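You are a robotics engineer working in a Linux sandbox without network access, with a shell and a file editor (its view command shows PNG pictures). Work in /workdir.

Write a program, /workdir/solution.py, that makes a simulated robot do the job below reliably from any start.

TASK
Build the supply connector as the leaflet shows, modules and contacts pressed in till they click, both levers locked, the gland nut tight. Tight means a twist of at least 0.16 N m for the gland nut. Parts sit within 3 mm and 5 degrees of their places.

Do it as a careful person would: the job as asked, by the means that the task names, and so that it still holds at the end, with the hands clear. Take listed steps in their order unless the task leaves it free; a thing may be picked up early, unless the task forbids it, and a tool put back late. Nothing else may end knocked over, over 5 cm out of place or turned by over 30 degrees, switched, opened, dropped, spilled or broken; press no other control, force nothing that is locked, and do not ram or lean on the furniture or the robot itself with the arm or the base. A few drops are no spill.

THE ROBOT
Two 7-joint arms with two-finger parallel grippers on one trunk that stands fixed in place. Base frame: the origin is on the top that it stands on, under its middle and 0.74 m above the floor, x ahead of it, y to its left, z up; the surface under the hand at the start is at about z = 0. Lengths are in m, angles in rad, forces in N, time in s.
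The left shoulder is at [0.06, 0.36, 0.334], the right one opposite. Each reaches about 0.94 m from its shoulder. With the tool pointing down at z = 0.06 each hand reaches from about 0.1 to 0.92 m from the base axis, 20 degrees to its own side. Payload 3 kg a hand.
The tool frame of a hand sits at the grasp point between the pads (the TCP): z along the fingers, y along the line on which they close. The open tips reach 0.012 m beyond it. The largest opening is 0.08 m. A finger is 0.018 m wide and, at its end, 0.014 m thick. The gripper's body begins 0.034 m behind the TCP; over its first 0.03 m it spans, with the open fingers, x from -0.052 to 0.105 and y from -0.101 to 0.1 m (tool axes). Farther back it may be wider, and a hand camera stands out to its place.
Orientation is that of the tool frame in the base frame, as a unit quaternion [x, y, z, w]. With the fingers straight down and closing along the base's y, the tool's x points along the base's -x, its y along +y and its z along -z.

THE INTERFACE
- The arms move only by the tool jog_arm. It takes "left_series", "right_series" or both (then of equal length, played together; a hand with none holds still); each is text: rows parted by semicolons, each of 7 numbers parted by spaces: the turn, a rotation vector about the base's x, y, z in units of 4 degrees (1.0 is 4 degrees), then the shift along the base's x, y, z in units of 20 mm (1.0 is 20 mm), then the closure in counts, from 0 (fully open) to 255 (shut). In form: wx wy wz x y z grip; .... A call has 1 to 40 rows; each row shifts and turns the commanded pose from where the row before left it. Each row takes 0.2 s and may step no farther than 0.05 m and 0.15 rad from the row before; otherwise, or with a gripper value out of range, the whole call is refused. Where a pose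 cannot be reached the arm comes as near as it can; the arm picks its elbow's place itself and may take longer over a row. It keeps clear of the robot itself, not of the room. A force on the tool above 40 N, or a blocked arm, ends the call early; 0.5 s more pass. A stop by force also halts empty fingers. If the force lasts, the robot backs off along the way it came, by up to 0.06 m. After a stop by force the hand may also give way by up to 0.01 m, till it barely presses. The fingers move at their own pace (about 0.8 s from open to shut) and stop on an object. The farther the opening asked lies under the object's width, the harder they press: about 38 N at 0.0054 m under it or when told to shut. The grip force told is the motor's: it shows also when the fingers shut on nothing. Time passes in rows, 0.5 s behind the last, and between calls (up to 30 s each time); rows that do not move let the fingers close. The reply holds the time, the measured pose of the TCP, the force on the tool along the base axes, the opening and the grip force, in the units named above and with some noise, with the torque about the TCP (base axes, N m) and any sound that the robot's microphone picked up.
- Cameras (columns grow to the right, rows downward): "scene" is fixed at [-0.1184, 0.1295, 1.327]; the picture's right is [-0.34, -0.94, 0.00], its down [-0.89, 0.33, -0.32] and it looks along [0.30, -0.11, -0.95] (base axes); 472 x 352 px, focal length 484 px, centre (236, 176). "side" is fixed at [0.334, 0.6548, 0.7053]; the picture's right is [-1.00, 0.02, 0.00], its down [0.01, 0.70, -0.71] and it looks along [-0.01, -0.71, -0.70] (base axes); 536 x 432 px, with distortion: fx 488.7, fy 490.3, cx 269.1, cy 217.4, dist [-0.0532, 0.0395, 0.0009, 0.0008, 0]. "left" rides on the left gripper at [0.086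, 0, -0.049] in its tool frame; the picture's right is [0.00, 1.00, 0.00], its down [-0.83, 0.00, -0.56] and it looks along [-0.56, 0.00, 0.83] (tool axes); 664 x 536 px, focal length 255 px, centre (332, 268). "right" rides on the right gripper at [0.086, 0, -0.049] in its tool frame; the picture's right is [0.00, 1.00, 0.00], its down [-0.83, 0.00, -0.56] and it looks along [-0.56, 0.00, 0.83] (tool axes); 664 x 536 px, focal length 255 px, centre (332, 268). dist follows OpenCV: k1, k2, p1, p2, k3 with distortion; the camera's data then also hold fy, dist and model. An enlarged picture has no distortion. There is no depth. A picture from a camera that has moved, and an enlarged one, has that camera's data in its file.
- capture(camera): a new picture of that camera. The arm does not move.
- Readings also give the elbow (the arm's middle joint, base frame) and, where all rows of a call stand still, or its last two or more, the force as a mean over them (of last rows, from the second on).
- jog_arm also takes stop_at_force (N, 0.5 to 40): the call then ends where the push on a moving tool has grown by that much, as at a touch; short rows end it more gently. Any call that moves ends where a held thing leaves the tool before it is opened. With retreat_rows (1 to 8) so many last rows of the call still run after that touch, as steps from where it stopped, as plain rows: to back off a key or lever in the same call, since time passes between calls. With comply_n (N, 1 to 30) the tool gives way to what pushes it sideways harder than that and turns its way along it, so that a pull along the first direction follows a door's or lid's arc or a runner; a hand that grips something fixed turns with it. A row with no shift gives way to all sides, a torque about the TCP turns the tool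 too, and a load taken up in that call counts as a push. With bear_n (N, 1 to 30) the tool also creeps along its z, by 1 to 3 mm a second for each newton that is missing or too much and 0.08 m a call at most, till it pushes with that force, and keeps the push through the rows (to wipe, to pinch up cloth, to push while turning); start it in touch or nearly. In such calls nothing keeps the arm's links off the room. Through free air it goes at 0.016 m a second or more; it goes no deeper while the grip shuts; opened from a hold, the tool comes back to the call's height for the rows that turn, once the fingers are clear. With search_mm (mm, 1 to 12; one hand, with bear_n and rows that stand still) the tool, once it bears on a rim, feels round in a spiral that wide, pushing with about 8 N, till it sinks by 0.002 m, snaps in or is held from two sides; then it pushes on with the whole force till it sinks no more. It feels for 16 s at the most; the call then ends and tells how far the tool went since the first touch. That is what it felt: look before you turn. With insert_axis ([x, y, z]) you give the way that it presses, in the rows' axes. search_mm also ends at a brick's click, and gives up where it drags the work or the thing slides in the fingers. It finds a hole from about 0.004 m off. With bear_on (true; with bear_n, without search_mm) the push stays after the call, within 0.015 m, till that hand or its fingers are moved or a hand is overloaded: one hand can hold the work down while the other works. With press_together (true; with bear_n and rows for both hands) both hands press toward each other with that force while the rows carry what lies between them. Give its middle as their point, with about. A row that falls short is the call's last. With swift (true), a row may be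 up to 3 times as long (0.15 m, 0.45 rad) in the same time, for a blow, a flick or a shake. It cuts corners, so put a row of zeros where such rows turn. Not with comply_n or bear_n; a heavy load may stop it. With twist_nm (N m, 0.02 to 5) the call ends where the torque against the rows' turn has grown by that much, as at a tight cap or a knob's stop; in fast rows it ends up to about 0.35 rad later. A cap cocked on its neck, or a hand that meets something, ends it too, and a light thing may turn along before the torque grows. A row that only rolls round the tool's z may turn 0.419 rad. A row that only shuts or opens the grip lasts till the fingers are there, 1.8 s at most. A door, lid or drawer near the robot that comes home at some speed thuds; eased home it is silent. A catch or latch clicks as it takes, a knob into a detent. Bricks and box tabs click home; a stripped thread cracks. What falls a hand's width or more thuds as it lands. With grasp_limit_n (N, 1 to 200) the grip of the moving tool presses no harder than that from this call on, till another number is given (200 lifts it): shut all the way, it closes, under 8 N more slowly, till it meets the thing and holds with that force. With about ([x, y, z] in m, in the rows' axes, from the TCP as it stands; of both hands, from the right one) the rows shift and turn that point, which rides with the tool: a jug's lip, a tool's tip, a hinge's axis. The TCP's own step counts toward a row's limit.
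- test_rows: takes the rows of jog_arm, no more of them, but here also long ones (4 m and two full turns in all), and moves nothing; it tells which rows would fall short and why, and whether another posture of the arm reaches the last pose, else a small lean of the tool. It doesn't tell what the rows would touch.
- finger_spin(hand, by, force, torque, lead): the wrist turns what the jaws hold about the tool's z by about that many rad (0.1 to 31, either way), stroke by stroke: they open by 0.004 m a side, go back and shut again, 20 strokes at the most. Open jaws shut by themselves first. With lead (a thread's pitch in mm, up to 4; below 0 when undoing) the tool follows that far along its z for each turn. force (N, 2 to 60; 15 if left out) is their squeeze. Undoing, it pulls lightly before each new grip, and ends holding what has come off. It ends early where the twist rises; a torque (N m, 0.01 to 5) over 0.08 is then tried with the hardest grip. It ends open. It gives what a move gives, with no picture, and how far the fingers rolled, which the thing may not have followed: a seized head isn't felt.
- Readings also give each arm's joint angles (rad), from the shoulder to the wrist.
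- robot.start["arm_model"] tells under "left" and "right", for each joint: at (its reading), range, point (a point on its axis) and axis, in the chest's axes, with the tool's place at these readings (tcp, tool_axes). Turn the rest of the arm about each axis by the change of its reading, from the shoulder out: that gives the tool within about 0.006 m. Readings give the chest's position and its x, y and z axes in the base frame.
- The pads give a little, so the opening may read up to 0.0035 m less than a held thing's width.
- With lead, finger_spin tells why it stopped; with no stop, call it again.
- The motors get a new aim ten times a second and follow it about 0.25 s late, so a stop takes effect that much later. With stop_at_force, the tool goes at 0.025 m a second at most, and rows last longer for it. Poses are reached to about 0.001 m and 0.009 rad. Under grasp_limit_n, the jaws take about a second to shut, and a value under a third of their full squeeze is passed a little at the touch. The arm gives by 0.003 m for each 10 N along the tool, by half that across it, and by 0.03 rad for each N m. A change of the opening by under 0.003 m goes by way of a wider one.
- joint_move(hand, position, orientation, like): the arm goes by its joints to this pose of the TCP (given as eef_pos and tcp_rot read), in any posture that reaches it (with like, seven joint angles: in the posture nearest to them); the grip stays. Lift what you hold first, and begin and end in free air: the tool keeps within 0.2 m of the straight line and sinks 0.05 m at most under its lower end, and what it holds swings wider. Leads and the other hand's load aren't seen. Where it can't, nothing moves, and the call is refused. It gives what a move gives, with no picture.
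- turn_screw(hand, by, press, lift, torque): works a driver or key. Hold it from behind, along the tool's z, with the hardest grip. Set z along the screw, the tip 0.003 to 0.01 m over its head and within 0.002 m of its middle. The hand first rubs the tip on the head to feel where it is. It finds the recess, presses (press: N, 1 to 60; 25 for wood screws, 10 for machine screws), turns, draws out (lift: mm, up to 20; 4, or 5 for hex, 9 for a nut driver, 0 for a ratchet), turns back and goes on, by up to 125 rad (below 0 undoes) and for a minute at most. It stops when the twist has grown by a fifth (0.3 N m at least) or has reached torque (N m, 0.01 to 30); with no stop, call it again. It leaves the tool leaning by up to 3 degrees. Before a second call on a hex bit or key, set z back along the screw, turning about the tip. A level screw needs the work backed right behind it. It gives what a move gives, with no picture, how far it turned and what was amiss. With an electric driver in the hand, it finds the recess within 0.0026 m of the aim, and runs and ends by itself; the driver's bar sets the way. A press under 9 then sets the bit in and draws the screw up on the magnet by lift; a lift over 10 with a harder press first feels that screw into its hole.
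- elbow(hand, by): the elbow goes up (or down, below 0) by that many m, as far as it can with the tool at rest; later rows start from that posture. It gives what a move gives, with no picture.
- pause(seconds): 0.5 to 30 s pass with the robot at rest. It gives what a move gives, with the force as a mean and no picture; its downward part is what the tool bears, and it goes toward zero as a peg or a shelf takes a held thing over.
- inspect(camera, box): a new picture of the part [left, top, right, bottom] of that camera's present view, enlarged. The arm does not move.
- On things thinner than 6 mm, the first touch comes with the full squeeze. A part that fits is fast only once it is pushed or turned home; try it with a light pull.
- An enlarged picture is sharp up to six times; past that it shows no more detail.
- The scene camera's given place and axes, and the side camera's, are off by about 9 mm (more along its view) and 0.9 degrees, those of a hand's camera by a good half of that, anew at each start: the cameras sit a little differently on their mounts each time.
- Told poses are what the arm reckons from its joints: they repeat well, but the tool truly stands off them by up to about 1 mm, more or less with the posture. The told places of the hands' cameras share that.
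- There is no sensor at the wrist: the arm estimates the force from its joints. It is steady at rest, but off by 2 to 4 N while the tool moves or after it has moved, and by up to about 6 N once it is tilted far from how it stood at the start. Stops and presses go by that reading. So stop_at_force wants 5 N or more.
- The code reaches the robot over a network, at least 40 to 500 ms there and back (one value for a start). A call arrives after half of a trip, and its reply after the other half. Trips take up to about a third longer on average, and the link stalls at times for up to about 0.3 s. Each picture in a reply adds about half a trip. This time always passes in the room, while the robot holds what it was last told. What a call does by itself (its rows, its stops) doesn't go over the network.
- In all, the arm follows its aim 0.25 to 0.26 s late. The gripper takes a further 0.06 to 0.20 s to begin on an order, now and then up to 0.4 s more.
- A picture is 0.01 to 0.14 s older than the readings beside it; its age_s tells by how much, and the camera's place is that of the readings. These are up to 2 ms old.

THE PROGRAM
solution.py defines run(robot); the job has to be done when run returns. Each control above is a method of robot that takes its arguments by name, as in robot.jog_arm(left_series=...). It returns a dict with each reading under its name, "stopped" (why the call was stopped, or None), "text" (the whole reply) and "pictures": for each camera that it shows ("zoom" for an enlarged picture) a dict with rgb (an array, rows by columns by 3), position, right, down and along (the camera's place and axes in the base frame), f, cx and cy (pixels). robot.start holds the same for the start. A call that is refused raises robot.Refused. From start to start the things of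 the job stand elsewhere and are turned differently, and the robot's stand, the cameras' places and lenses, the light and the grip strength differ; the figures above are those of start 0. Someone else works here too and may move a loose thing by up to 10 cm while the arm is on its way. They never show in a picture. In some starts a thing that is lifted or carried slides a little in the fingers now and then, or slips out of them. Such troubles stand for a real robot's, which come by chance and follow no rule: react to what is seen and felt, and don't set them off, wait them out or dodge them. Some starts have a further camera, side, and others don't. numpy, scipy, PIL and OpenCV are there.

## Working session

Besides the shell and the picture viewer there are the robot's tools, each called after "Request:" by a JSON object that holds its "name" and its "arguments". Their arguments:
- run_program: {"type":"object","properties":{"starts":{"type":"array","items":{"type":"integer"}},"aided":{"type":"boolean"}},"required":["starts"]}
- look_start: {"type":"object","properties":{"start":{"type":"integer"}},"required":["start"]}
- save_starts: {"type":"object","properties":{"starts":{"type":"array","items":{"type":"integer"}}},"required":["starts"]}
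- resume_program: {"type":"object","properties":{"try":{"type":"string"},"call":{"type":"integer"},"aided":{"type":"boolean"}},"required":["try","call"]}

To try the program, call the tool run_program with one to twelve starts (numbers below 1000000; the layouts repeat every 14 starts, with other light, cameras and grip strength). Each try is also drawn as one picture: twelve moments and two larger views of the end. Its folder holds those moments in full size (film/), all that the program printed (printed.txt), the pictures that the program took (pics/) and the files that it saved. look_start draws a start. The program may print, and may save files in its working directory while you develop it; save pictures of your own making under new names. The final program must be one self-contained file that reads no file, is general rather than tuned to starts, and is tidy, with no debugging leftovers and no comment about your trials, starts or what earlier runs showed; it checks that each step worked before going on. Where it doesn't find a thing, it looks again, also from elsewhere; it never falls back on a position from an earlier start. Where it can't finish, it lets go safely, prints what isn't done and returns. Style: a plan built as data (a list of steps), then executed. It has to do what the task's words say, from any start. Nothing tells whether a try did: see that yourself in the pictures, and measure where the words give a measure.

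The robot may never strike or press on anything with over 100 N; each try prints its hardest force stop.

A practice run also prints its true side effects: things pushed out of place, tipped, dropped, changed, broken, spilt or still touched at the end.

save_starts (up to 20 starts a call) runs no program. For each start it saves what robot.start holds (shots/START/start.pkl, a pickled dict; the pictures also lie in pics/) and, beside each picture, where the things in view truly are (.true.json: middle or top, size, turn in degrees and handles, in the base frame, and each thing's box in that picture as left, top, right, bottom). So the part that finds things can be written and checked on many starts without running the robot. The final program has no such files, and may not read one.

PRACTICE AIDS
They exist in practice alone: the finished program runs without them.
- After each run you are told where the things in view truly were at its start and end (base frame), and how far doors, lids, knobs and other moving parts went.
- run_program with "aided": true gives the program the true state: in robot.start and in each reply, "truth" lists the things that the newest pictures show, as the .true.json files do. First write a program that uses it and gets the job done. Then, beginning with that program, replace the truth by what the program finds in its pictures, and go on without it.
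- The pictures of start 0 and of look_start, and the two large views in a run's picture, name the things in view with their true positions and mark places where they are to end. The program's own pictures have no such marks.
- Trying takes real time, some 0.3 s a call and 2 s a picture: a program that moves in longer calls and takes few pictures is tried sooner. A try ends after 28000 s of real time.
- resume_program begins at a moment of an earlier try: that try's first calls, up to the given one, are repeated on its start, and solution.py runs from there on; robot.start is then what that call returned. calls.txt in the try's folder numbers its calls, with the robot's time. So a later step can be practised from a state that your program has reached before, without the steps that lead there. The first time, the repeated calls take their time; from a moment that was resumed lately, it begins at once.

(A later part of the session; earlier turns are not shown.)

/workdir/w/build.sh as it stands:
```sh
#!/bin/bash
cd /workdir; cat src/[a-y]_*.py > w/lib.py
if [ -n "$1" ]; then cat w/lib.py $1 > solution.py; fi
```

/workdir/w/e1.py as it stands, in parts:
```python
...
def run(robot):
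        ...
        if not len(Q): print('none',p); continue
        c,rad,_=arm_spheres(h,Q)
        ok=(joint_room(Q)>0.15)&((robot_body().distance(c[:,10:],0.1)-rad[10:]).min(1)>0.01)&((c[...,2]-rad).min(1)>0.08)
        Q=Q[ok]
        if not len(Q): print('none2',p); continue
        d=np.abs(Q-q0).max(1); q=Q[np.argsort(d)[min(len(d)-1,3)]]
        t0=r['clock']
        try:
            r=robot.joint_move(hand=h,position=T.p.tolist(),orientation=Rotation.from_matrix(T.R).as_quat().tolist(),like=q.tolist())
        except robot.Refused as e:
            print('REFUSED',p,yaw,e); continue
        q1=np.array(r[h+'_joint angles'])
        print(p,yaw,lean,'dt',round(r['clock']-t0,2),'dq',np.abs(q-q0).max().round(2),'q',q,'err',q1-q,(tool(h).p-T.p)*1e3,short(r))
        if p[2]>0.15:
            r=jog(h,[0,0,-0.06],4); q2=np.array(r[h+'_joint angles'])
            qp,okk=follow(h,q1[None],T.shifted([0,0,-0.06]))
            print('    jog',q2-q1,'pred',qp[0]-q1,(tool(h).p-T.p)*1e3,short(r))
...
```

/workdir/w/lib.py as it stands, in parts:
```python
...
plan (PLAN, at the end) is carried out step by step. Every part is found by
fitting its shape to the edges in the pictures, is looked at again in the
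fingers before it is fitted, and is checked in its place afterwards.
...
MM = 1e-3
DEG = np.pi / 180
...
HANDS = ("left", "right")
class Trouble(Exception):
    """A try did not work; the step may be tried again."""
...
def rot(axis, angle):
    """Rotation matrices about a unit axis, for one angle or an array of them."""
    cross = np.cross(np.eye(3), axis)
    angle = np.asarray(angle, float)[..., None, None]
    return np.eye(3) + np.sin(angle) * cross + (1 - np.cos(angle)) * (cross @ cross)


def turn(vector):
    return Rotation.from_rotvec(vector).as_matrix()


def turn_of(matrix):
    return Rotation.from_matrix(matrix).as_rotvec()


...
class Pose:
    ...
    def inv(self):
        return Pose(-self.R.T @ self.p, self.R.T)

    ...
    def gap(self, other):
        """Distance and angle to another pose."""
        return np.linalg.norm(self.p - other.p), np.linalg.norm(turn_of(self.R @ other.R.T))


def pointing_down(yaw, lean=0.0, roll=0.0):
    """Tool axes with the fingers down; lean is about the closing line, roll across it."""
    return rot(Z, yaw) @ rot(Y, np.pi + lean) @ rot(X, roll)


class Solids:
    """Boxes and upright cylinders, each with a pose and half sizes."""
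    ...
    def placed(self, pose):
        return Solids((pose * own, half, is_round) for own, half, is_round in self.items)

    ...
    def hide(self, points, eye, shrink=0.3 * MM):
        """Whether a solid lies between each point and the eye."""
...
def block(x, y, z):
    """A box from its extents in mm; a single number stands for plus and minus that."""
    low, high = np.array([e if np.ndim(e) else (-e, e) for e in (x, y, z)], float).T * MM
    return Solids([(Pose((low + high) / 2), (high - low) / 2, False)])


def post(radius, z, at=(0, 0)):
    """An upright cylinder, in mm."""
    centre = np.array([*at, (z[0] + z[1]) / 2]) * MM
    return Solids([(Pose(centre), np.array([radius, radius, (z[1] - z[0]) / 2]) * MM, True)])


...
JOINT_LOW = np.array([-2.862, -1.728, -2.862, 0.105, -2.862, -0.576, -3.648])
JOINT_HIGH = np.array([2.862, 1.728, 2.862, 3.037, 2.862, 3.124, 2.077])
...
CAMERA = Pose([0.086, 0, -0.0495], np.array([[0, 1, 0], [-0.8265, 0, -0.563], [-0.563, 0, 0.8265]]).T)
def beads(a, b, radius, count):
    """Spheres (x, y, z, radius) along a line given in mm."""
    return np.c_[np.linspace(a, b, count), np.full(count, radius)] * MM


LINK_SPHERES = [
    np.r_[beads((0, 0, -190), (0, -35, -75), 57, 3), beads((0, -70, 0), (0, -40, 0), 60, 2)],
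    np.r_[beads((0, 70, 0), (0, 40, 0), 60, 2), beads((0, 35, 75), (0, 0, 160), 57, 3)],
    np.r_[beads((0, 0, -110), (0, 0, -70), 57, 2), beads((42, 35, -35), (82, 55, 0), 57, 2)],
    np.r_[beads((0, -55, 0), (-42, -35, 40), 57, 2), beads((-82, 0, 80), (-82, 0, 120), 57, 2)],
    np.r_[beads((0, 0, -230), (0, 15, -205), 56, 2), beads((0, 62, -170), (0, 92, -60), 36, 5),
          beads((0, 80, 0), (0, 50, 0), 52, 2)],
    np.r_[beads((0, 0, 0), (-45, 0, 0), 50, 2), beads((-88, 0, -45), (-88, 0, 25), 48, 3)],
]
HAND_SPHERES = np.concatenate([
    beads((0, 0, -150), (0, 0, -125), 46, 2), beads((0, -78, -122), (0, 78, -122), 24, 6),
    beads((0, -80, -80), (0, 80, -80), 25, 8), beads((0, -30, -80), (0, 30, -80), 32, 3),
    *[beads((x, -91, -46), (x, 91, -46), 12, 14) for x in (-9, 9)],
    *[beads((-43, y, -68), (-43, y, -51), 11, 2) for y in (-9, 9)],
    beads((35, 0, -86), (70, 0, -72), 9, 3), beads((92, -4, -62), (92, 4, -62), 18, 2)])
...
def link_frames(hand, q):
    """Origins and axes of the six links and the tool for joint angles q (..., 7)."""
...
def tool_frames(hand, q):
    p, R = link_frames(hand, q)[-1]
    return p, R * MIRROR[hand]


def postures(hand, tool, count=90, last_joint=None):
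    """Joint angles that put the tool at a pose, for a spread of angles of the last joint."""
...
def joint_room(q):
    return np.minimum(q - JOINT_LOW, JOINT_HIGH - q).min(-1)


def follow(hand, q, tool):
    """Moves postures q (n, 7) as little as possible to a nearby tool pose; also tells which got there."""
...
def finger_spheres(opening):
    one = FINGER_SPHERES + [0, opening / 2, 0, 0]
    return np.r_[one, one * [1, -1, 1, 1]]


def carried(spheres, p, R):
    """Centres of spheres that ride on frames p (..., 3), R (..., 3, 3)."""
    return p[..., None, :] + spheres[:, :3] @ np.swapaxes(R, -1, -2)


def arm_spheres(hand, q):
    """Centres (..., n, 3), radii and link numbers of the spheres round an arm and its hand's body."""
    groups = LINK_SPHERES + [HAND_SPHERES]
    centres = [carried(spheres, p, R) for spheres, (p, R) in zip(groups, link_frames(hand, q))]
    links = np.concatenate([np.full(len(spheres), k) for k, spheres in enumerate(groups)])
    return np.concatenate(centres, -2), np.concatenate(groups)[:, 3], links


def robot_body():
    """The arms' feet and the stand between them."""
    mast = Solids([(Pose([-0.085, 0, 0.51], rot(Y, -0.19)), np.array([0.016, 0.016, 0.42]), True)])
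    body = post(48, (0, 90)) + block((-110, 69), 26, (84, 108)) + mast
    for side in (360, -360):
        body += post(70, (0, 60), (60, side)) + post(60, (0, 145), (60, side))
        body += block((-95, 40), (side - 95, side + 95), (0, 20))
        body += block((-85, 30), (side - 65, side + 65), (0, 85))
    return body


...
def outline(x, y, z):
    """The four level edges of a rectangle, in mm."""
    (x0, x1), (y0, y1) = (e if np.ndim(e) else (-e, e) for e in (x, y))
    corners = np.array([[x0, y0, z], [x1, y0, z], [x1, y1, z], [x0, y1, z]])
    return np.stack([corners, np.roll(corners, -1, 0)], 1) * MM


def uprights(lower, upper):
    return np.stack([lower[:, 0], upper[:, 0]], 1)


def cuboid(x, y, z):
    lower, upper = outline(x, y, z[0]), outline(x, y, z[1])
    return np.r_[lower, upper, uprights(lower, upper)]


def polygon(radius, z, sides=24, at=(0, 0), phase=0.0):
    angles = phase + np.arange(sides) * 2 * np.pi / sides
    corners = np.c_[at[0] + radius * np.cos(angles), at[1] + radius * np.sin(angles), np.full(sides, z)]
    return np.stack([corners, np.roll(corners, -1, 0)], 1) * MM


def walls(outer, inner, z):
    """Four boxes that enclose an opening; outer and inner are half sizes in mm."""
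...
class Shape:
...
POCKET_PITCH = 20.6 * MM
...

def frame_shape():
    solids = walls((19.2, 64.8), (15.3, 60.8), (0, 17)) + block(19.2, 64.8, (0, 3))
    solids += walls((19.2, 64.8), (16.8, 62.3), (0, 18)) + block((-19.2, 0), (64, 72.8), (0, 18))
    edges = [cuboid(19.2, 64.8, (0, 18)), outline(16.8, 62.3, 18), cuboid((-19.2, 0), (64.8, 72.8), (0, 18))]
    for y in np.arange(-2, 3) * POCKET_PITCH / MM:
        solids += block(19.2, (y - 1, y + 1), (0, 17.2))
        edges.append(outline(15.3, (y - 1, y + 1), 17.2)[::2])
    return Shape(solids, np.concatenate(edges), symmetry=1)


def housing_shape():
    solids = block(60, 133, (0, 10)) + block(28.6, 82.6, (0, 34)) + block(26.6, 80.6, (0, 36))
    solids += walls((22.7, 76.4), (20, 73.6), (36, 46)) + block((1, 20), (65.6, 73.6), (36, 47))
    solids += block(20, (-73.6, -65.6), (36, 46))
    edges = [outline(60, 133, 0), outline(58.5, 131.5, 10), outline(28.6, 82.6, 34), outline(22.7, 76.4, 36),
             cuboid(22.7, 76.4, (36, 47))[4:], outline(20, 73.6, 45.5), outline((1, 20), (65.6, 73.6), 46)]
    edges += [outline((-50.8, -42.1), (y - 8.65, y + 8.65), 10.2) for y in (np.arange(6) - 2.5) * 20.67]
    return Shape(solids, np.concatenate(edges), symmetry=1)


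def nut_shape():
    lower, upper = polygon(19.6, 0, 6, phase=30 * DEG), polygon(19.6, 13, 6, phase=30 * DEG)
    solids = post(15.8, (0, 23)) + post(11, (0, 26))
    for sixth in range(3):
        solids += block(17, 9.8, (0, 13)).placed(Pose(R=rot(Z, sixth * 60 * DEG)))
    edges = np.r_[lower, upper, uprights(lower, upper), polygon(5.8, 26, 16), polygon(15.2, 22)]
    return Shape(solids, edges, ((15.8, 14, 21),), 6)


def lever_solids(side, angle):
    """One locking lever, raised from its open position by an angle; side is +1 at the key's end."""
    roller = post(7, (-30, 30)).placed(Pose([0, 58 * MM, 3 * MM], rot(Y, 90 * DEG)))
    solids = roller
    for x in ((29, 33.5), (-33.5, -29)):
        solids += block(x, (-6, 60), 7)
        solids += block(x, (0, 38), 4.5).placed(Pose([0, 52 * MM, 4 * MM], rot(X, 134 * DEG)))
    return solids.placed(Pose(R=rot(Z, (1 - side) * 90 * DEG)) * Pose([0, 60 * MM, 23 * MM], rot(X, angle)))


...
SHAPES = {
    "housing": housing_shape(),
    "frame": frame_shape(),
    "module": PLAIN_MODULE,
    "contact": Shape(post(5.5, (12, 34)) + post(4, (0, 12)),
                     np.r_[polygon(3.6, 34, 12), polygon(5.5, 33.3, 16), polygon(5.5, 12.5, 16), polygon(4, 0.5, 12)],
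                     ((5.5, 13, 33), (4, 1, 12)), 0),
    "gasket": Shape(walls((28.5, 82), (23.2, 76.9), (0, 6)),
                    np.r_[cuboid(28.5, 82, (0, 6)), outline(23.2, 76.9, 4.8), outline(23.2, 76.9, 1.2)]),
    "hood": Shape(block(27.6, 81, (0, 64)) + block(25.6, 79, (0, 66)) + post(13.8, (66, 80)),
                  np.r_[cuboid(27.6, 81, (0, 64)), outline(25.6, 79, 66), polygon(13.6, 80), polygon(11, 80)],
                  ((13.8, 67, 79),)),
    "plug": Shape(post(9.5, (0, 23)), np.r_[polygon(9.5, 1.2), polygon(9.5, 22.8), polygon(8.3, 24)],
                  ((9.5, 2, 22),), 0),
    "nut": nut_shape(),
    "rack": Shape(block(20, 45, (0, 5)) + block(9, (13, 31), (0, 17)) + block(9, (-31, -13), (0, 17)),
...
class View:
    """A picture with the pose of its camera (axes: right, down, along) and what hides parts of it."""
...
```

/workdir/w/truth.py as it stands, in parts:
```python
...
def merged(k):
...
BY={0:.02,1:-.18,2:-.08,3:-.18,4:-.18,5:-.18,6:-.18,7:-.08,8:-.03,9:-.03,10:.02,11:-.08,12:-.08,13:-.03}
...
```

View /workdir/w/v.png

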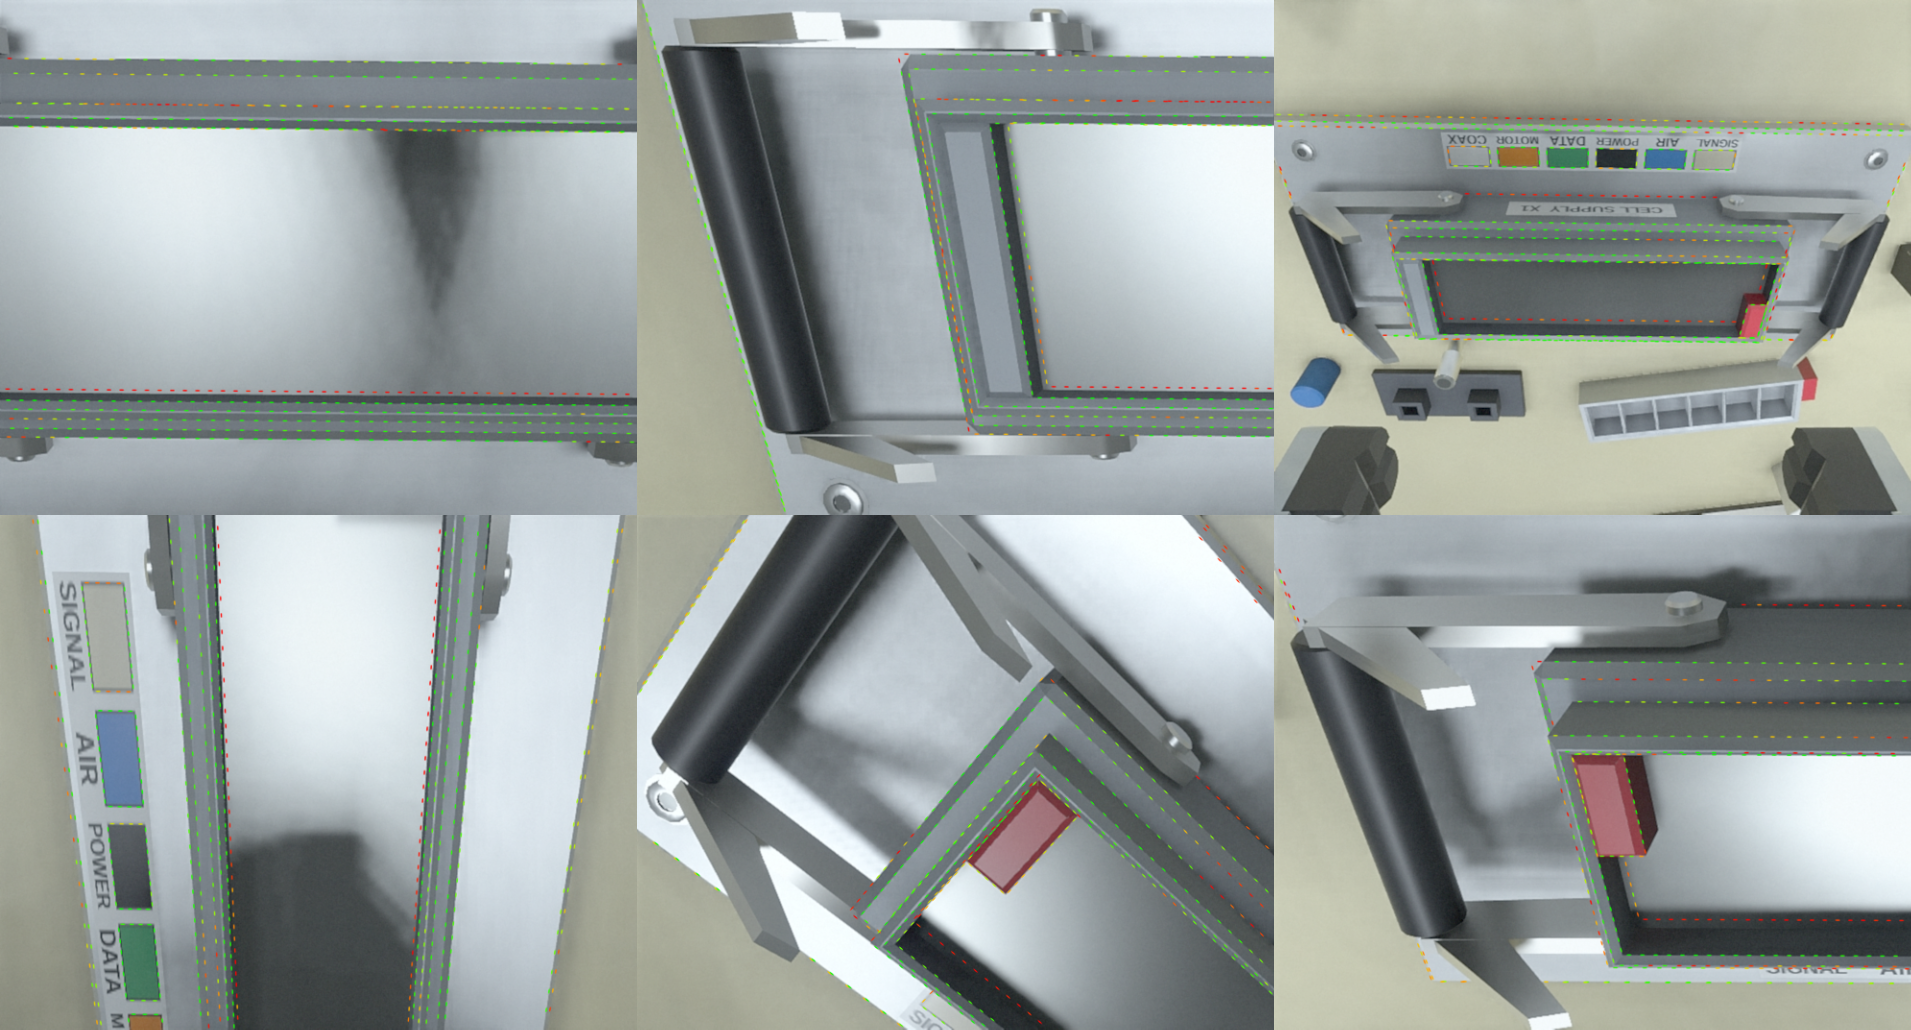

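```bash
cd /workdir; python - <<'E'
s=open('src/c_parts.py').read()
a=s.index('def frame_shape'); b=s.index('def lever_solids')
s=s[:a]+'''def frame_shape():
    solids = walls((19.3, 64.8), (15.3, 60.8), (0, 16.5)) + block(19.3, 64.8, (0, 3))
    solids += walls((19.3, 64.8), (16.8, 62.3), (0, 18)) + block((-19.3, 0), (64, 72.8), (0, 18))
    edges = [cuboid(19.3, 64.8, (0, 18)), outline(16.7, 62.3, 18), cuboid((-19.3, -0.2), (64.8, 72.8), (0, 18))]
    for y in np.arange(-2, 3) * POCKET_PITCH / MM:
        solids += block(19.3, (y - 1, y + 1), (0, 16.4))
        edges.append(outline(15.3, (y - 1, y + 1), 16.2)[::2])
    return Shape(solids, np.concatenate(edges), symmetry=1)


def housing_shape():
    solids = block(60, 135, (0, 10)) + block(29, 82.6, (0, 34)) + block(27, 80.6, (0, 36)) + block(22, 75, (36, 40))
    solids += walls((23, 76.6), (20, 73.6), (36, 48)) + block((1, 20), (65.6, 73.6), (36, 48))
    solids += block(20, (-73.6, -65.6), (36, 48))
    edges = [outline(60, 135, 8.2), outline(29, 82.6, 10), outline(29, 82.6, 34), outline(27, 80.6, 36),
             outline(23, 76.6, 47.5), outline(20, (-65.6, 73.6), 47.5), outline((1, 20), (65.6, 73.6), 47.5)]
    edges += [outline((-51.1, -42.3), (y - 8.65, y + 8.65), 10.1) for y in (np.arange(6) - 2.5) * 20.6]
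    return Shape(solids, np.concatenate(edges), symmetry=1)


def nut_shape():
    lower, upper = polygon(19.63, 0, 6, phase=30 * DEG), polygon(19.63, 14, 6, phase=30 * DEG)
    solids = post(16, (0, 22)) + post(11, (0, 26))
    for sixth in range(3):
        solids += block(17, 9.8, (0, 14)).placed(Pose(R=rot(Z, sixth * 60 * DEG)))
    return Shape(solids, np.r_[lower, upper, uprights(lower, upper), polygon(6, 26, 16)], (), 6)


'''+s[b:]
a=s.index('    "contact": Shape'); b=s.index('    "nut": nut_shape')
s=s[:a]+'''    "contact": Shape(post(5.5, (12, 34)) + post(4, (0, 12)),
                     np.r_[polygon(3.6, 34, 12), polygon(5.5, 33.3, 16), polygon(5.5, 12.5, 16), polygon(4, 0.5, 12)],
                     ((5.5, 13, 33), (4, 1, 12)), 0),
    "gasket": Shape(walls((28.6, 82.1), (23.4, 76.9), (0, 6)),
                    np.r_[cuboid(28.6, 82.1, (0, 6)), outline(23.4, 76.9, 4.6), outline(23.4, 76.9, 1.4)]),
    "hood": Shape(block(27.7, 81.2, (0, 63)) + block(25.2, 78.7, (0, 66)) + post(14, (66, 80)),
                  np.r_[cuboid(27.7, 81.2, (0, 63)), outline(24.7, 78.2, 66), polygon(14, 80), polygon(11, 80)],
                  ((14, 67, 79),)),
    "plug": Shape(post(9.4, (0, 23.5)), np.r_[polygon(9.4, 1.2), polygon(9.4, 22.6), polygon(8, 24)],
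                  ((9.4, 2, 22),), 0),
'''+s[b:]
open('src/c_parts.py','w').write(s)
s=open('src/b_kin.py').read()
a=s.index('def arm_spheres'); b=s.index('def robot_body')
s=s[:a]+'''def arm_spheres(frames):
    """Centres (..., n, 3) of the spheres round an arm's links and, roughly, its hand."""
    return np.concatenate([carried(spheres, p, R) for spheres, (p, R) in zip(LINK_SPHERES, frames)], -2)


'''+s[b:]
s=s.replace('''beads((-88, 0, -45), (-88, 0, 25), 48, 3)],
]''','''beads((-88, 0, -45), (-88, 0, 25), 48, 3)],
    np.r_[beads((0, 0, -140), (0, 0, -140), 50, 1), beads((0, -72, -115), (0, 72, -115), 33, 4),
          beads((0, -72, -65), (0, 72, -65), 35, 4), beads((-38, 0, -58), (92, 0, -62), 22, 4),
          beads((0, -45, -8), (0, 45, -8), 22, 4)],
]
LINK_OF = np.concatenate([np.full(len(spheres), link) for link, spheres in enumerate(LINK_SPHERES)])
LINK_RADII = np.concatenate(LINK_SPHERES)[:, 3]''')
open('src/b_kin.py','w').write(s)
E
cat > src/e_paths.py <<'E'


# ------------------------------------------------------------------- paths

JOINT_WEIGHT = np.array([1.0, 1.0, 0.8, 1.0, 0.5, 0.5, 0.3])
ROOMY = 0.03


def sphere_gap(a, radii_a, b, radii_b):
    """Smallest gap between two sets of spheres, for each of a number of postures."""
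    squares = (a ** 2).sum(-1)[..., None] + (b ** 2).sum(-1)[..., None, :] - 2 * a @ np.swapaxes(b, -1, -2)
    return (np.sqrt(np.maximum(squares, 0)) - radii_a[:, None] - radii_b).min((-1, -2))


class Space:
    """What one arm has to keep clear of. A slack is the room left beyond the safety margin, up to ROOMY."""

    def __init__(self, hand, things, other_arm, opening, load=None):
        self.hand, self.other_arm, self.opening = hand, other_arm, opening
        self.things, self.body = things, robot_body()
        self.load = np.zeros((0, 4)) if load is None else load

    def solid_slack(self, solids, centres, radii, margin):
        return (solids.distance(centres, radii.max(initial=0) + margin + ROOMY) - radii - margin).min(-1, initial=ROOMY)

    def tool_slack(self, p, R, opening=None):
        fingers = finger_spheres(self.opening if opening is None else opening)
        return np.minimum.reduce([
            self.solid_slack(solids, carried(spheres, p, R), spheres[:, 3], margin) for solids, spheres, margin in (
                (self.things, HAND_SPHERES, 3 * MM), (self.things, np.r_[fingers, self.load], 0.7 * MM),
                (self.body, np.r_[HAND_SPHERES, fingers, self.load], 8 * MM))])

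    def arm_slack(self, q):
        centres = arm_spheres(link_frames(self.hand, q))
        links, outer, moving = LINK_OF < 6, (LINK_OF > 1) & (LINK_OF < 6), LINK_OF > 0
        inner, far = LINK_OF < 2, LINK_OF > 4
        return np.minimum.reduce([
            self.solid_slack(self.things, centres[:, links], LINK_RADII[links], 15 * MM),
            self.solid_slack(self.body, centres[:, outer], LINK_RADII[outer], 15 * MM),
            sphere_gap(centres[:, moving], LINK_RADII[moving], self.other_arm, LINK_RADII) - 30 * MM,
            sphere_gap(centres[:, inner], LINK_RADII[inner], centres[:, far], LINK_RADII[far]) - 10 * MM,
            (joint_room(q) - 0.04) * 0.2])

    def slack(self, q):
        return np.minimum(self.arm_slack(q), self.tool_slack(*tool_frames(self.hand, q)))

    def postures_along(self, poses):
        """Postures at the last of some poses from which straight moves pass through them all, and their slack."""
        q = postures(self.hand, poses[0], 60)
        slack = np.full(len(q), ROOMY)
        for pose in [poses[0], *stages(poses)]:
            if len(q):
                q, arrived = follow(self.hand, q, pose)
                slack = np.minimum(slack, self.arm_slack(q))
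                q, slack = q[arrived & (slack > 0)], slack[arrived & (slack > 0)]
        return q, slack


def between(a, b, share):
    return Pose(a.p + (b.p - a.p) * share, turn(turn_of(b.R @ a.R.T) * share) @ a.R)


def stages(poses, shift=0.04, angle=0.3):
    """Closely spaced poses along straight moves through some poses, without the first."""
    for a, b in zip(poses, poses[1:]):
        count = int(np.ceil(max(np.divide(a.gap(b), (shift, angle)).max(), 1)))
        yield from (between(a, b, (k + 1) / count) for k in range(count))


def travel(a, b):
    return np.linalg.norm((a - b) * JOINT_WEIGHT, axis=-1)


def find_path(space, start, goals, headroom, tries=40):
    """Postures that lead by straight joint moves from the start to one of the goals, or None.

    Trees grow from both ends until they meet. The tool rises at most by the headroom above the higher end.
    """
    ends = np.r_[[start], goals]
    end_slacks = space.slack(ends) - MM
    ceiling = tool_frames(space.hand, ends)[0][:, 2].max() + headroom

    def free_part(a, b):
        q = np.linspace(a, b, int(np.abs(b - a).max() / 0.03) + 2)
        wanted = np.minimum((end_slacks + 0.025 * travel(q[:, None], ends)).min(1), 0.6 * ROOMY)
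        free = (space.slack(q) >= wanted) & (tool_frames(space.hand, q)[0][:, 2] < ceiling)
        return (b, True) if free.all() else (q[max(free.argmin() - 3, 0)], False)

    def shortened(path):
        last = next(k for k in range(len(path) - 1, 0, -1) if k == 1 or free_part(path[0], path[k])[1])
        return [path[last]] + (shortened(path[last:]) if last < len(path) - 1 else [])

    for goal in goals:
        if free_part(start, goal)[1]:
            return [goal]
    trees = [[[start]], [[goal] for goal in goals]]
    random = np.random.default_rng(tries)
    for attempt in range(tries):
        goal = goals[random.integers(len(goals))]
        aim = start + (goal - start) * random.uniform(0.2, 0.8)
        aim = np.clip(aim + random.normal(0, 0.1 + attempt / 120, 7) / JOINT_WEIGHT ** 0.5, JOINT_LOW, JOINT_HIGH)
        if attempt % 3 < 2:
            p, R = tool_frames(space.hand, aim)
            lifted = Pose([*p[:2], min(ceiling - 0.03, random.uniform(0.15, 0.45))], R)
            aim = np.clip(follow(space.hand, aim[None], lifted)[0][0], JOINT_LOW + 0.15, JOINT_HIGH - 0.15)
        grown = {}
        for side in (attempt % 2, 1 - attempt % 2):
            branch = min(trees[side], key=lambda path: travel(path[-1], aim))
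            aim, met = free_part(branch[-1], aim)
            grown[side] = branch + [aim]
            trees[side].append(grown[side])
        if met:
            return shortened(grown[0] + grown[1][-2::-1])
    return None


def gentle_legs(hand, a, b):
    """Splits a joint move until the tool stays close to the straight line of each leg."""
    p = tool_frames(hand, np.linspace(a, b, 11))[0]
    bulge = np.linalg.norm(p - np.linspace(p[0], p[-1], 11), axis=1).max()
    if bulge < 0.06 and p[:, 2].min() > p[[0, -1], 2].min() - 0.02 and np.abs(b - a).max() < 1.6:
        return [b]
    return gentle_legs(hand, a, (a + b) / 2) + gentle_legs(hand, (a + b) / 2, b)
E
cat > src/f_cell.py <<'E'


# ---------------------------------------------------- the robot in its cell

WIDEST = 0.08
REST_POSTURE = np.array([0.25, -0.45, 0.0, 1.55, 0.0, 1.3, 0.0])
PAD_MIDDLE = 3.5 * MM
FINGER_TIP = 12.5 * MM


@dataclass
class Thing:
    name: str
    kind: str
    pose: Pose
    fitted: bool = False

    @property
    def shape(self):
        return SHAPES[self.kind]

    @property
    def middle(self):
        return self.pose(self.shape.middle)

    def solids(self):
        return self.shape.solids.placed(self.pose)


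def finger_solids(opening):
    half = opening / 2 / MM
    solids = block(21, 101, (-130, -34))
    for side in (-1, 1):
        solids += block(9.5, sorted((side * (half + 0.3), side * (half + 15.5))), (-8, 13))
        solids += block(11, sorted((side * (half + 4), side * (half + 26))), (-34, -6))
    return solids


class Cell:
    """The robot, what it has last been told, and what is known of the things around it."""

    def __init__(self, robot):
        self.robot, self.now = robot, robot.start
        self.things = {}
        self.lever_angles = {1: 0.0, -1: 0.0}
        self.surveyed = False
        self.mounts = {hand: Pose() for hand in HANDS}
        self.aims = {hand: self.tool(hand) for hand in HANDS}
        self.openings = {hand: WIDEST for hand in HANDS}
        self.loads = {hand: None for hand in HANDS}     # a thing and its pose in the tool's axes

    # readings

    def ask(self, control, **arguments):
        self.now = getattr(self.robot, control)(**arguments)
        return self.now

    def tool(self, hand):
        return Pose(self.now[f"{hand}_eef_pos"], Rotation.from_quat(self.now[f"{hand}_tcp_rot"]).as_matrix())

    def joints(self, hand):
        return np.array(self.now[f"{hand}_joint angles"])

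    def opening(self, hand):
        return self.now[f"{hand}_opening"]

    def force(self, hand):
        return np.array(self.now[f"{hand}_contact_force"])

    # what is where

    @property
    def housing(self):
        return self.things["housing"].pose

    def solids(self, without=()):
        """The things on the bench, but for some and those in the hands."""
        skipped = [*without, *(load[0] for load in self.loads.values() if load)]
        solids = Solids(item for thing in self.things.values() if not any(thing is other for other in skipped)
                        for item in thing.solids().items)
        if "housing" in self.things:
            for side, angle in self.lever_angles.items():
                solids += lever_solids(side, angle).placed(self.housing)
        return solids

    def room(self):
        """The bench top, the limits of the work place, and room for whatever has not been seen yet."""
        solids = block(2000, 2000, (-500, 0))
        if "housing" in self.things:
            limits = block((520, 1500), 2000, (0, 2000)) + block(2000, (-1500, -585), (0, 2000))
            solids += limits.placed(self.housing)
        if not self.surveyed:
            solids += block((-100, 450), 1000, (0, 90)) + block((450, 1000), 1000, (0, 270))
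        return solids

    def space(self, hand, without=(), other_at_rest=False):
        other = HANDS[1 - HANDS.index(hand)]
        other_arm = arm_spheres(link_frames(other, REST_POSTURE if other_at_rest else self.joints(other)))
        load = None
        if self.loads[hand]:
            thing, held = self.loads[hand]
            corners = held(np.unique(thing.shape.edges.reshape(-1, 3), axis=0))
            load = np.c_[corners, np.full(len(corners), MM)]
        return Space(hand, self.room() + self.solids(without), other_arm, max(self.opening(hand), 0), load)

    # moves

    def jog(self, hand, poses, speed=0.12, opening=None, rest=0, **options):
        """Straight moves through some poses; returns why the robot stopped short, if it did."""
        if opening is not None:
            self.openings[hand] = opening
        grip = round(255 * (1 - np.clip(self.openings[hand] / WIDEST, 0, 1)))
        path = [self.aims[hand], *stages([self.aims[hand], *poses], 0.2 * speed, min(0.14, 2 * speed))]
        path += path[-1:] * rest
        rows = [" ".join(f"{number:.5f}" for number in (*turn_of(b.R @ a.R.T) / (4 * DEG), *(b.p - a.p) / 0.02))
                + f" {grip}" for a, b in zip(path, path[1:])]
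        for first in range(0, len(rows), 40):
            reply = self.ask("jog_arm", **{f"{hand}_series": ";".join(rows[first:first + 40])}, **options)
            self.aims[hand] = path[min(first + 40, len(rows))]
            stopped = reply["stopped"] or ("out of reach" in reply["text"] and "out of reach")
            if stopped or "bear_n" in options:
                self.aims[hand] = self.tool(hand)
            if stopped:
                return stopped
        return None

    def settle(self, hand, pose, speed=0.12, within=0.3 * MM):
        """Goes to a pose in free air and takes out what friction in the joints leaves of the way."""
        aim = pose
        for _ in range(3):
            stopped = self.jog(hand, [aim], speed)
            if stopped:
                raise Trouble(f"the {hand} hand was stopped: {stopped}")
            tool = self.tool(hand)
            distance, angle = tool.gap(pose)
            if distance < within and angle < within / 0.05:
                return
            aim = Pose(aim.p + pose.p - tool.p, pose.R @ tool.R.T @ aim.R)

    def set_fingers(self, hand, opening, **options):
        self.jog(hand, [], opening=opening, rest=1, **options)
        return self.opening(hand)

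    def go(self, hand, goals):
        """Takes an arm by its joints to one of some postures (the best first), low and clear of everything."""
        space = self.space(hand)
        for headroom, tries in ((0.06, 30), (0.15, 40), (1.0, 250)):
            path = find_path(space, self.joints(hand), goals[:4], headroom, tries)
            if path:
                break
        else:
            raise Trouble(f"no free way for the {hand} arm")
        for a, b in zip([self.joints(hand), *path], path):
            for q in gentle_legs(hand, a, b):
                pose = Pose(*tool_frames(hand, q))
                try:
                    self.ask("joint_move", hand=hand, position=pose.p.tolist(), like=q.tolist(),
                             orientation=Rotation.from_matrix(pose.R).as_quat().tolist())
                except self.robot.Refused as refusal:
                    raise Trouble(f"the {hand} arm cannot go there: {refusal}") from None
                self.aims[hand] = self.tool(hand) if self.now["stopped"] else pose
                if self.now["stopped"]:
                    raise Trouble(f"the {hand} arm was stopped: {self.now['stopped']}")

    def rest(self, hand):
        if travel(self.joints(hand), REST_POSTURE) > 0.3:
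            self.go(hand, REST_POSTURE[None])

    def take_turn(self, hand):
        """Gets the other arm out of the way."""
        self.rest(HANDS[1 - HANDS.index(hand)])

    def ranked(self, hand, q, slack, start=None):
        """Postures and their costs, the handiest first."""
        cost = travel(q, self.joints(hand) if start is None else start) + 2 * (1 - slack / ROOMY) ** 2
        return q[np.argsort(cost)], np.sort(cost)

    # pictures

    def look(self, hand, box=None):
        """A picture from a hand's camera, or an enlarged part of it."""
        if box is None:
            picture = self.ask("capture", camera=hand)["pictures"][hand]
        else:
            picture = self.ask("inspect", camera=hand, box=[int(round(side)) for side in box])["pictures"]["zoom"]
        blinds = finger_solids(self.opening(hand)).placed(self.tool(hand)) + robot_body()
        for side in HANDS:
            centres = arm_spheres(link_frames(side, self.joints(side)))
            blinds += Solids((Pose(centre), np.full(3, radius), True)
                             for centre, radius, link in zip(centres, LINK_RADII, LINK_OF) if link < 5 or side != hand)
        return View(picture, self.mounts[hand], blinds)

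    def camera(self, hand):
        return self.tool(hand) * CAMERA * self.mounts[hand]

    def look_at(self, hand, points):
        """A picture enlarged so that some points just fill it."""
        local = self.camera(hand).inv()(np.reshape(points, (-1, 3)))
        lens = self.robot.start["pictures"][hand]
        size = np.array(lens["rgb"].shape[1::-1], float)
        pixels = np.clip(local[:, :2] / np.maximum(local[:, 2:], 0.01) * lens["f"] + size / 2, 0, size)
        half = size / 2 * np.clip((np.ptp(pixels, axis=0) / size).max(), 1 / 6, 1)
        middle = np.clip((pixels.min(0) + pixels.max(0)) / 2, half, size - half)
        return self.look(hand, np.r_[middle - half, middle + half])

    def go_and_see(self, hand, point, distance, bearings, slants=(30 * DEG,), offsets=(0.0,)):
        """Puts a camera where it sees a point from one of some bearings, slanting from the vertical."""
        space, best = self.space(hand), None
        for bearing in bearings:
            for slant in slants:
                eye = point + rot(Z, bearing) @ rot(Y, slant) @ Z * distance
                for offset in offsets:
                    R = pointing_down(bearing + np.pi, CAMERA_TILT + offset - slant)
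                    tool = Pose(eye - R @ CAMERA.p, R)
                    if space.things.hide(point[None] + Z * 0.045, eye)[0] and self.surveyed:
                        continue
                    if space.tool_slack(tool.p, tool.R) < 0.012:
                        continue
                    q, cost = self.ranked(hand, *space.postures_along([tool]))
                    if len(q) and (best is None or cost[0] < best[0]):
                        best = cost[0], q
        if best is None:
            raise Trouble(f"the {hand} camera cannot get there")
        self.go(hand, best[1])
E
sed -i 's/^CAMERA = Pose.*/CAMERA_TILT = 34.26 * DEG\nCAMERA = Pose([0.086, 0, -0.0495], rot(Y, -CAMERA_TILT) @ rot(Z, 90 * DEG))/' src/b_kin.py
w/build.sh; cd w; python - <<'E'
from lib import *
print(CAMERA.R.T.round(4))
for h in HANDS: print(tool_frames(h,REST_POSTURE), link_frames(h,REST_POSTURE)[3][0])
R=pointing_down(np.pi,CAMERA_TILT-30*DEG); print((R@CAMERA.R)[:,2])
import pickle,glob
for f in sorted(glob.glob('../shots/*/start.pkl'))[:34]:
    s=pickle.load(open(f,'rb')); print(f.split('/')[2],s['left_eef_pos'],s['right_eef_pos'],s['pictures']['left']['f'],s['pictures']['left']['rgb'].shape[:2])
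E
```

```text
[[ 0.      1.      0.    ]
 [-0.8265  0.     -0.5629]
 [-0.5629  0.      0.8265]]
(array([0.49234438, 0.24960436, 0.8090792 ]), array([[-0.71446993,  0.24740396,  0.65446467],
       [ 0.18243412,  0.96891242, -0.16711227],
       [-0.67546318, -0.        , -0.73739372]])) [-0.00119866  0.37562658  0.65442594]
(array([ 0.49234438, -0.24960436,  0.8090792 ]), array([[-0.71446993, -0.24740396,  0.65446467],
       [-0.18243412,  0.96891242,  0.16711227],
       [-0.67546318,  0.        , -0.73739372]])) [-0.00119866 -0.37562658  0.65442594]
[-5.00000000e-01  6.12323400e-17 -8.66025404e-01]
0 [0.5365, 0.2851, 0.35] [0.6125, -0.3335, 0.2577] 254.9 (536, 664)
1 [0.4845, -0.0242, 0.3541] [0.1572, -0.6524, 0.2835] 254.9 (536, 664)
10 [0.506, 0.1723, 0.3598] [0.5926, -0.2837, 0.3619] 254.9 (536, 664)
1006 [0.5562, 0.0215, 0.2689] [0.4449, -0.4842, 0.365] 254.9 (536, 664)
1007 [0.5447, 0.3931, 0.2954] [0.5349, -0.1462, 0.3564] 254.9 (536, 664)
1008 [0.6024, 0.2766, 0.3469] [0.5695, -0.2357, 0.3457] 254.9 (536, 664)
11 [0.5134, -0.0898, 0.3296] [0.4769, -0.497, 0.333] 254.9 (536, 664)
12 [0.5584, 0.0406, 0.3569] [0.4448, -0.5283, 0.3262] 254.9 (536, 664)
123456 [0.5503, -0.1034, 0.2932] [0.6945, -0.3597, 0.2931] 254.9 (536, 664)
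13 [0.457, 0.2953, 0.3053] [0.5585, -0.1495, 0.3054] 254.9 (536, 664)
14 [0.5539, 0.1973, 0.3193] [0.5406, -0.2178, 0.2961] 254.9 (536, 664)
15 [0.5957, -0.0643, 0.3035] [0.406, -0.5206, 0.3646] 254.9 (536, 664)
2 [0.6009, 0.0003, 0.3246] [0.4074, -0.3423, 0.314] 254.9 (536, 664)
20 [0.5694, 0.0002, 0.3346] [0.38, -0.4347, 0.3462] 254.9 (536, 664)
21 [0.495, 0.2619, 0.2827] [0.4652, -0.2304, 0.3178] 254.9 (536, 664)
24 [0.5202, 0.1909, 0.2881] [0.5492, -0.1811, 0.2682] 254.9 (536, 664)
27 [0.5594, 0.3271, 0.2701] [0.6039, -0.143, 0.3598] 254.9 (536, 664)
28 [0.6193, 0.2907, 0.3184] [0.5076, -0.2361, 0.2664] 254.9 (536, 664)
3 [0.5509, -0.1001, 0.2698] [0.3827, -0.4754, 0.3449] 254.9 (536, 664)
34 [0.5532, 0.0118, 0.3097] [0.462, -0.3836, 0.3642] 254.9 (536, 664)
35 [0.5793, 0.2461, 0.2699] [0.6364, -0.2633, 0.2764] 254.9 (536, 664)
38 [0.5675, 0.3023, 0.2703] [0.561, -0.2141, 0.338] 254.9 (536, 664)
4 [0.5491, -0.0502, 0.3542] [0.6945, -0.3596, 0.2405] 254.9 (536, 664)
41 [0.4707, 0.2815, 0.3147] [0.619, -0.1575, 0.3449] 254.9 (536, 664)
5 [0.4826, -0.0532, 0.3647] [0.3941, -0.5767, 0.2714] 254.9 (536, 664)
5003 [0.4848, -0.0016, 0.2657] [0.3969, -0.4435, 0.3473] 254.9 (536, 664)
5004 [0.5825, -0.0234, 0.3035] [0.5004, -0.434, 0.2964] 254.9 (536, 664)
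6 [0.6718, 0.0181, 0.2863] [0.4314, -0.4711, 0.3646] 254.9 (536, 664)
7 [0.538, 0.2209, 0.2879] [0.6011, -0.3109, 0.2641] 254.9 (536, 664)
77777 [0.651, 0.2166, 0.3635] [0.6007, -0.2064, 0.3535] 254.9 (536, 664)
77778 [0.5758, 0.1711, 0.3387] [0.4798, -0.2393, 0.3233] 254.9 (536, 664)
8 [0.5237, 0.2196, 0.3113] [0.5751, -0.2894, 0.2736] 254.9 (536, 664)
9 [0.5482, 0.1128, 0.2573] [0.5477, -0.364, 0.36] 254.9 (536, 664)
999999 [0.4978, 0.1629, 0.3624] [0.4871, -0.2693, 0.2768] 254.9 (536, 664)
```

```bash
cd /workdir; df -h . | tail -1; sed -i 's/^REST_POSTURE = .*/REST_POSTURE = np.array([0.0, -0.45, 0.0, 1.6, 0.0, 1.0, 0.0])/' src/f_cell.py
cat > w/dev.py <<'E'


# ===== development hooks =====
import pickle, time, traceback, sys
np.set_printoptions(precision=4,suppress=True,linewidth=200)
def short(r): return ' | '.join(l for l in r['text'].split('\n') if not l.startswith(('left_','right_','chest','clock','left joints allow','right joints allow')))
def show(P): return '%s yaw %.2f tilt %.2f'%(np.round(P.p*1e3,2),np.arctan2(P.R[1,0],P.R[0,0])/DEG,np.arccos(np.clip(P.R[2,2],-1,1))/DEG)
DEV=dict(n=0,calls=0,log=open('calls.log','w'),tag='',truth={})
_ask=Cell.ask
def ask(self,control,**k):
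    DEV['calls']+=1
    h=k.get('hand') or k.get('camera') or ('left' if 'left_series' in k else 'right')
    try: r=_ask(self,control,**k)
    except Exception as e:
        print(DEV['calls'],control,'EXC',e,file=DEV['log'],flush=True); raise
    o={a:(len(b.split(';')) if a.endswith('series') else b) for a,b in k.items() if a not in('position','orientation','like','hand','camera')}
    if h in HANDS:
        print(DEV['calls'],'t=%.1f'%r['clock'],control,h,o,'p',np.round(self.tool(h).p*1e3,1),'F',r[h+'_contact_force'],'open %.1f'%(r[h+'_opening']*1e3),'g',r[h+'_grasp_force'],('q %s'%r[h+'_joint angles'] if control=='joint_move' else ''),'' if control in('inspect','capture') else short(r),file=DEV['log'],flush=True)
    if r.get('truth'): DEV['truth']=r['truth']
    return r
Cell.ask=ask
_look=Cell.look
def look(self,hand,box=None):
    v=_look(self,hand,box); DEV['n']+=1; v.id=DEV['n']
    pic=self.now['pictures'][hand if box is None else 'zoom']
    pickle.dump(dict(png=cv2.imencode('.png',v.rgb)[1],pic={a:b for a,b in pic.items() if a!='rgb'},hand=hand,box=box,mount=(self.mounts[hand].p,self.mounts[hand].R),
        blinds=[(p.p,p.R,h,r) for p,h,r in v.blinds.items],tool=(self.tool(hand).p,self.tool(hand).R),opening=self.opening(hand),call=DEV['calls'],truth=self.now.get('truth'),
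        things={n:(t.kind,t.pose.p,t.pose.R,t.fitted) for n,t in self.things.items()},levers=dict(self.lever_angles),
        load=self.loads[hand] and (self.loads[hand][0].name,self.loads[hand][1].p,self.loads[hand][1].R),caller=[f.name for f in traceback.extract_stack()[-5:-1]]),open('v%03d.pkl'%DEV['n'],'wb'))
    print('     view',DEV['n'],file=DEV['log'],flush=True)
    return v
Cell.look=look
E
cat > w/build.sh <<'E'
#!/bin/bash
# build.sh            -> w/lib.py
# build.sh final      -> solution.py without hooks
# build.sh dev [file] -> solution.py with hooks (and a driver)
cd /workdir; cat src/[a-y]_*.py > w/lib.py
if [ "$1" = final ]; then cp w/lib.py solution.py; fi
if [ "$1" = dev ]; then cat w/lib.py w/dev.py $2 > solution.py; fi
E
cat >> w/dbg.py <<'E'
def run_dir(r): return sorted(glob.glob(f'/workdir/runs/{r}*'))[-1] if not str(r).startswith('/') else r
def load(r,n,mount=None):
    d=pickle.load(open(f'{run_dir(r)}/v{n:03d}.pkl','rb'))
    v=View({**d['pic'],'rgb':cv2.imdecode(d['png'],1)},mount[d['hand']] if mount else Pose(*d['mount']),Solids((Pose(p,R),h,r_) for p,R,h,r_ in d['blinds']))
    v.d=d; v.hand=d['hand']; v.id=n; v.tool=Pose(*d['tool']); v.things={k:Thing(k,a,Pose(p,R),f) for k,(a,p,R,f) in d['things'].items()}
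    return v
def count(r): return len(glob.glob(run_dir(r)+'/v*.pkl'))
np.set_printoptions(precision=4,suppress=True,linewidth=200)
E
cat > w/e2.py <<'E'
def tiles(cell,hand):
    return [cell.look(hand,(x,y,x+332,y+268)) for x in (0,332) for y in (0,268)]
def run(robot):
    cell=Cell(robot)
    for h in HANDS:
        t=cell.tool(h); cell.jog(h,[Pose([*t.p[:2],max(t.p[2],0.36)],t.R)],0.2)
    all_round=np.arange(8)*45*DEG
    lev=[t for t in robot.start['truth'] if 'lever' in t['name']]
    print(lev)
    import json
    for t in robot.start['truth']:
        if 'lever' in t['name']: hy=t['centre'][1]+(-0.103 if 'left' in t['name'] else 0.103)
    cell.things['housing']=Thing('housing','housing',Pose([.255,hy,0]),True)
    for h in HANDS:
        cell.take_turn(h)
        sgn=1 if h=='left' else -1
        for x,y in [(.40,.14),(.12,.14),(.16,.42),(.40,.42)]:
            t=time.time()
            try: cell.go_and_see(h,np.array([x,hy+sgn*y,0]),0.40,all_round,(0,),(0,-15*DEG))
            except Trouble as e: print('TROUBLE',h,x,y,e); continue
            print(h,x,y,'%.1fs'%(time.time()-t),cell.joints(h))
            if y<.2: cell.look(h)
            tiles(cell,h)
E
w/build.sh dev w/e2.py; cat shots/3/pics/000_scene.true.json | python -c "import json,sys; [print(t) for t in json.load(sys.stdin)['things'] if 'size' not in t]"; python - <<'E'
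import glob,json
for k in range(14):
    n=set()
    for f in glob.glob(f'/workdir/shots/{k}/pics/*.true.json'): n|={t['name']+str(t.get('centre')) for t in json.load(open(f))['things'] if 'lever' in t['name']}
    print(k,n)
E
```

```text
/dev/vda        252G  1.8G   80G   3% /
{'name': 'left locking lever', 'centre': [0.255, -0.077, 0.027], 'handles': [[0.255, -0.062, 0.026]], 'moves': 'turns', 'axis': [-1.0, 0.0, 0.0], 'pivot': [0.255, -0.12, 0.023], 'now': 48.0, 'shut_open': [0.0, 48.0], 'box': [218, 196, 257, 233]}
0 set()
1 {'left locking lever[0.255, -0.077, 0.027]'}
2 set()
3 {'left locking lever[0.255, -0.077, 0.027]'}
4 {'left locking lever[0.255, -0.077, 0.027]'}
5 {'left locking lever[0.255, -0.077, 0.027]', 'right locking lever[0.255, -0.283, 0.027]'}
6 {'right locking lever[0.255, -0.283, 0.027]'}
7 set()
8 {'left locking lever[0.255, 0.073, 0.027]'}
9 {'right locking lever[0.255, -0.133, 0.027]', 'left locking lever[0.255, 0.073, 0.027]'}
10 {'left locking lever[0.255, 0.123, 0.027]'}
11 {'right locking lever[0.255, -0.183, 0.027]'}
12 {'left locking lever[0.255, 0.023, 0.027]'}
13 set()
```

```bash
cd /workdir/w; python - <<'E'
import truth
T={}
for k in range(14):
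    for n,t in truth.merged(k).items():
        if 'size' in t: T[(n.rstrip('2'),*t['centre'][:2])]=truth.BY[k]
s=open('e2.py').read()
a=s.index("    lev=["); b=s.index("    cell.things['housing']")
s=s[:a]+"    hy=[TAB[k] for k in [(t['name'],*t['centre'][:2]) for t in robot.start['truth']] if k in TAB][0]\n"+s[b:]
open('e2.py','w').write('TAB=%r\n'%T+s)
E
cd ..; w/build.sh dev w/e2.py
```

```text
(no output)
```

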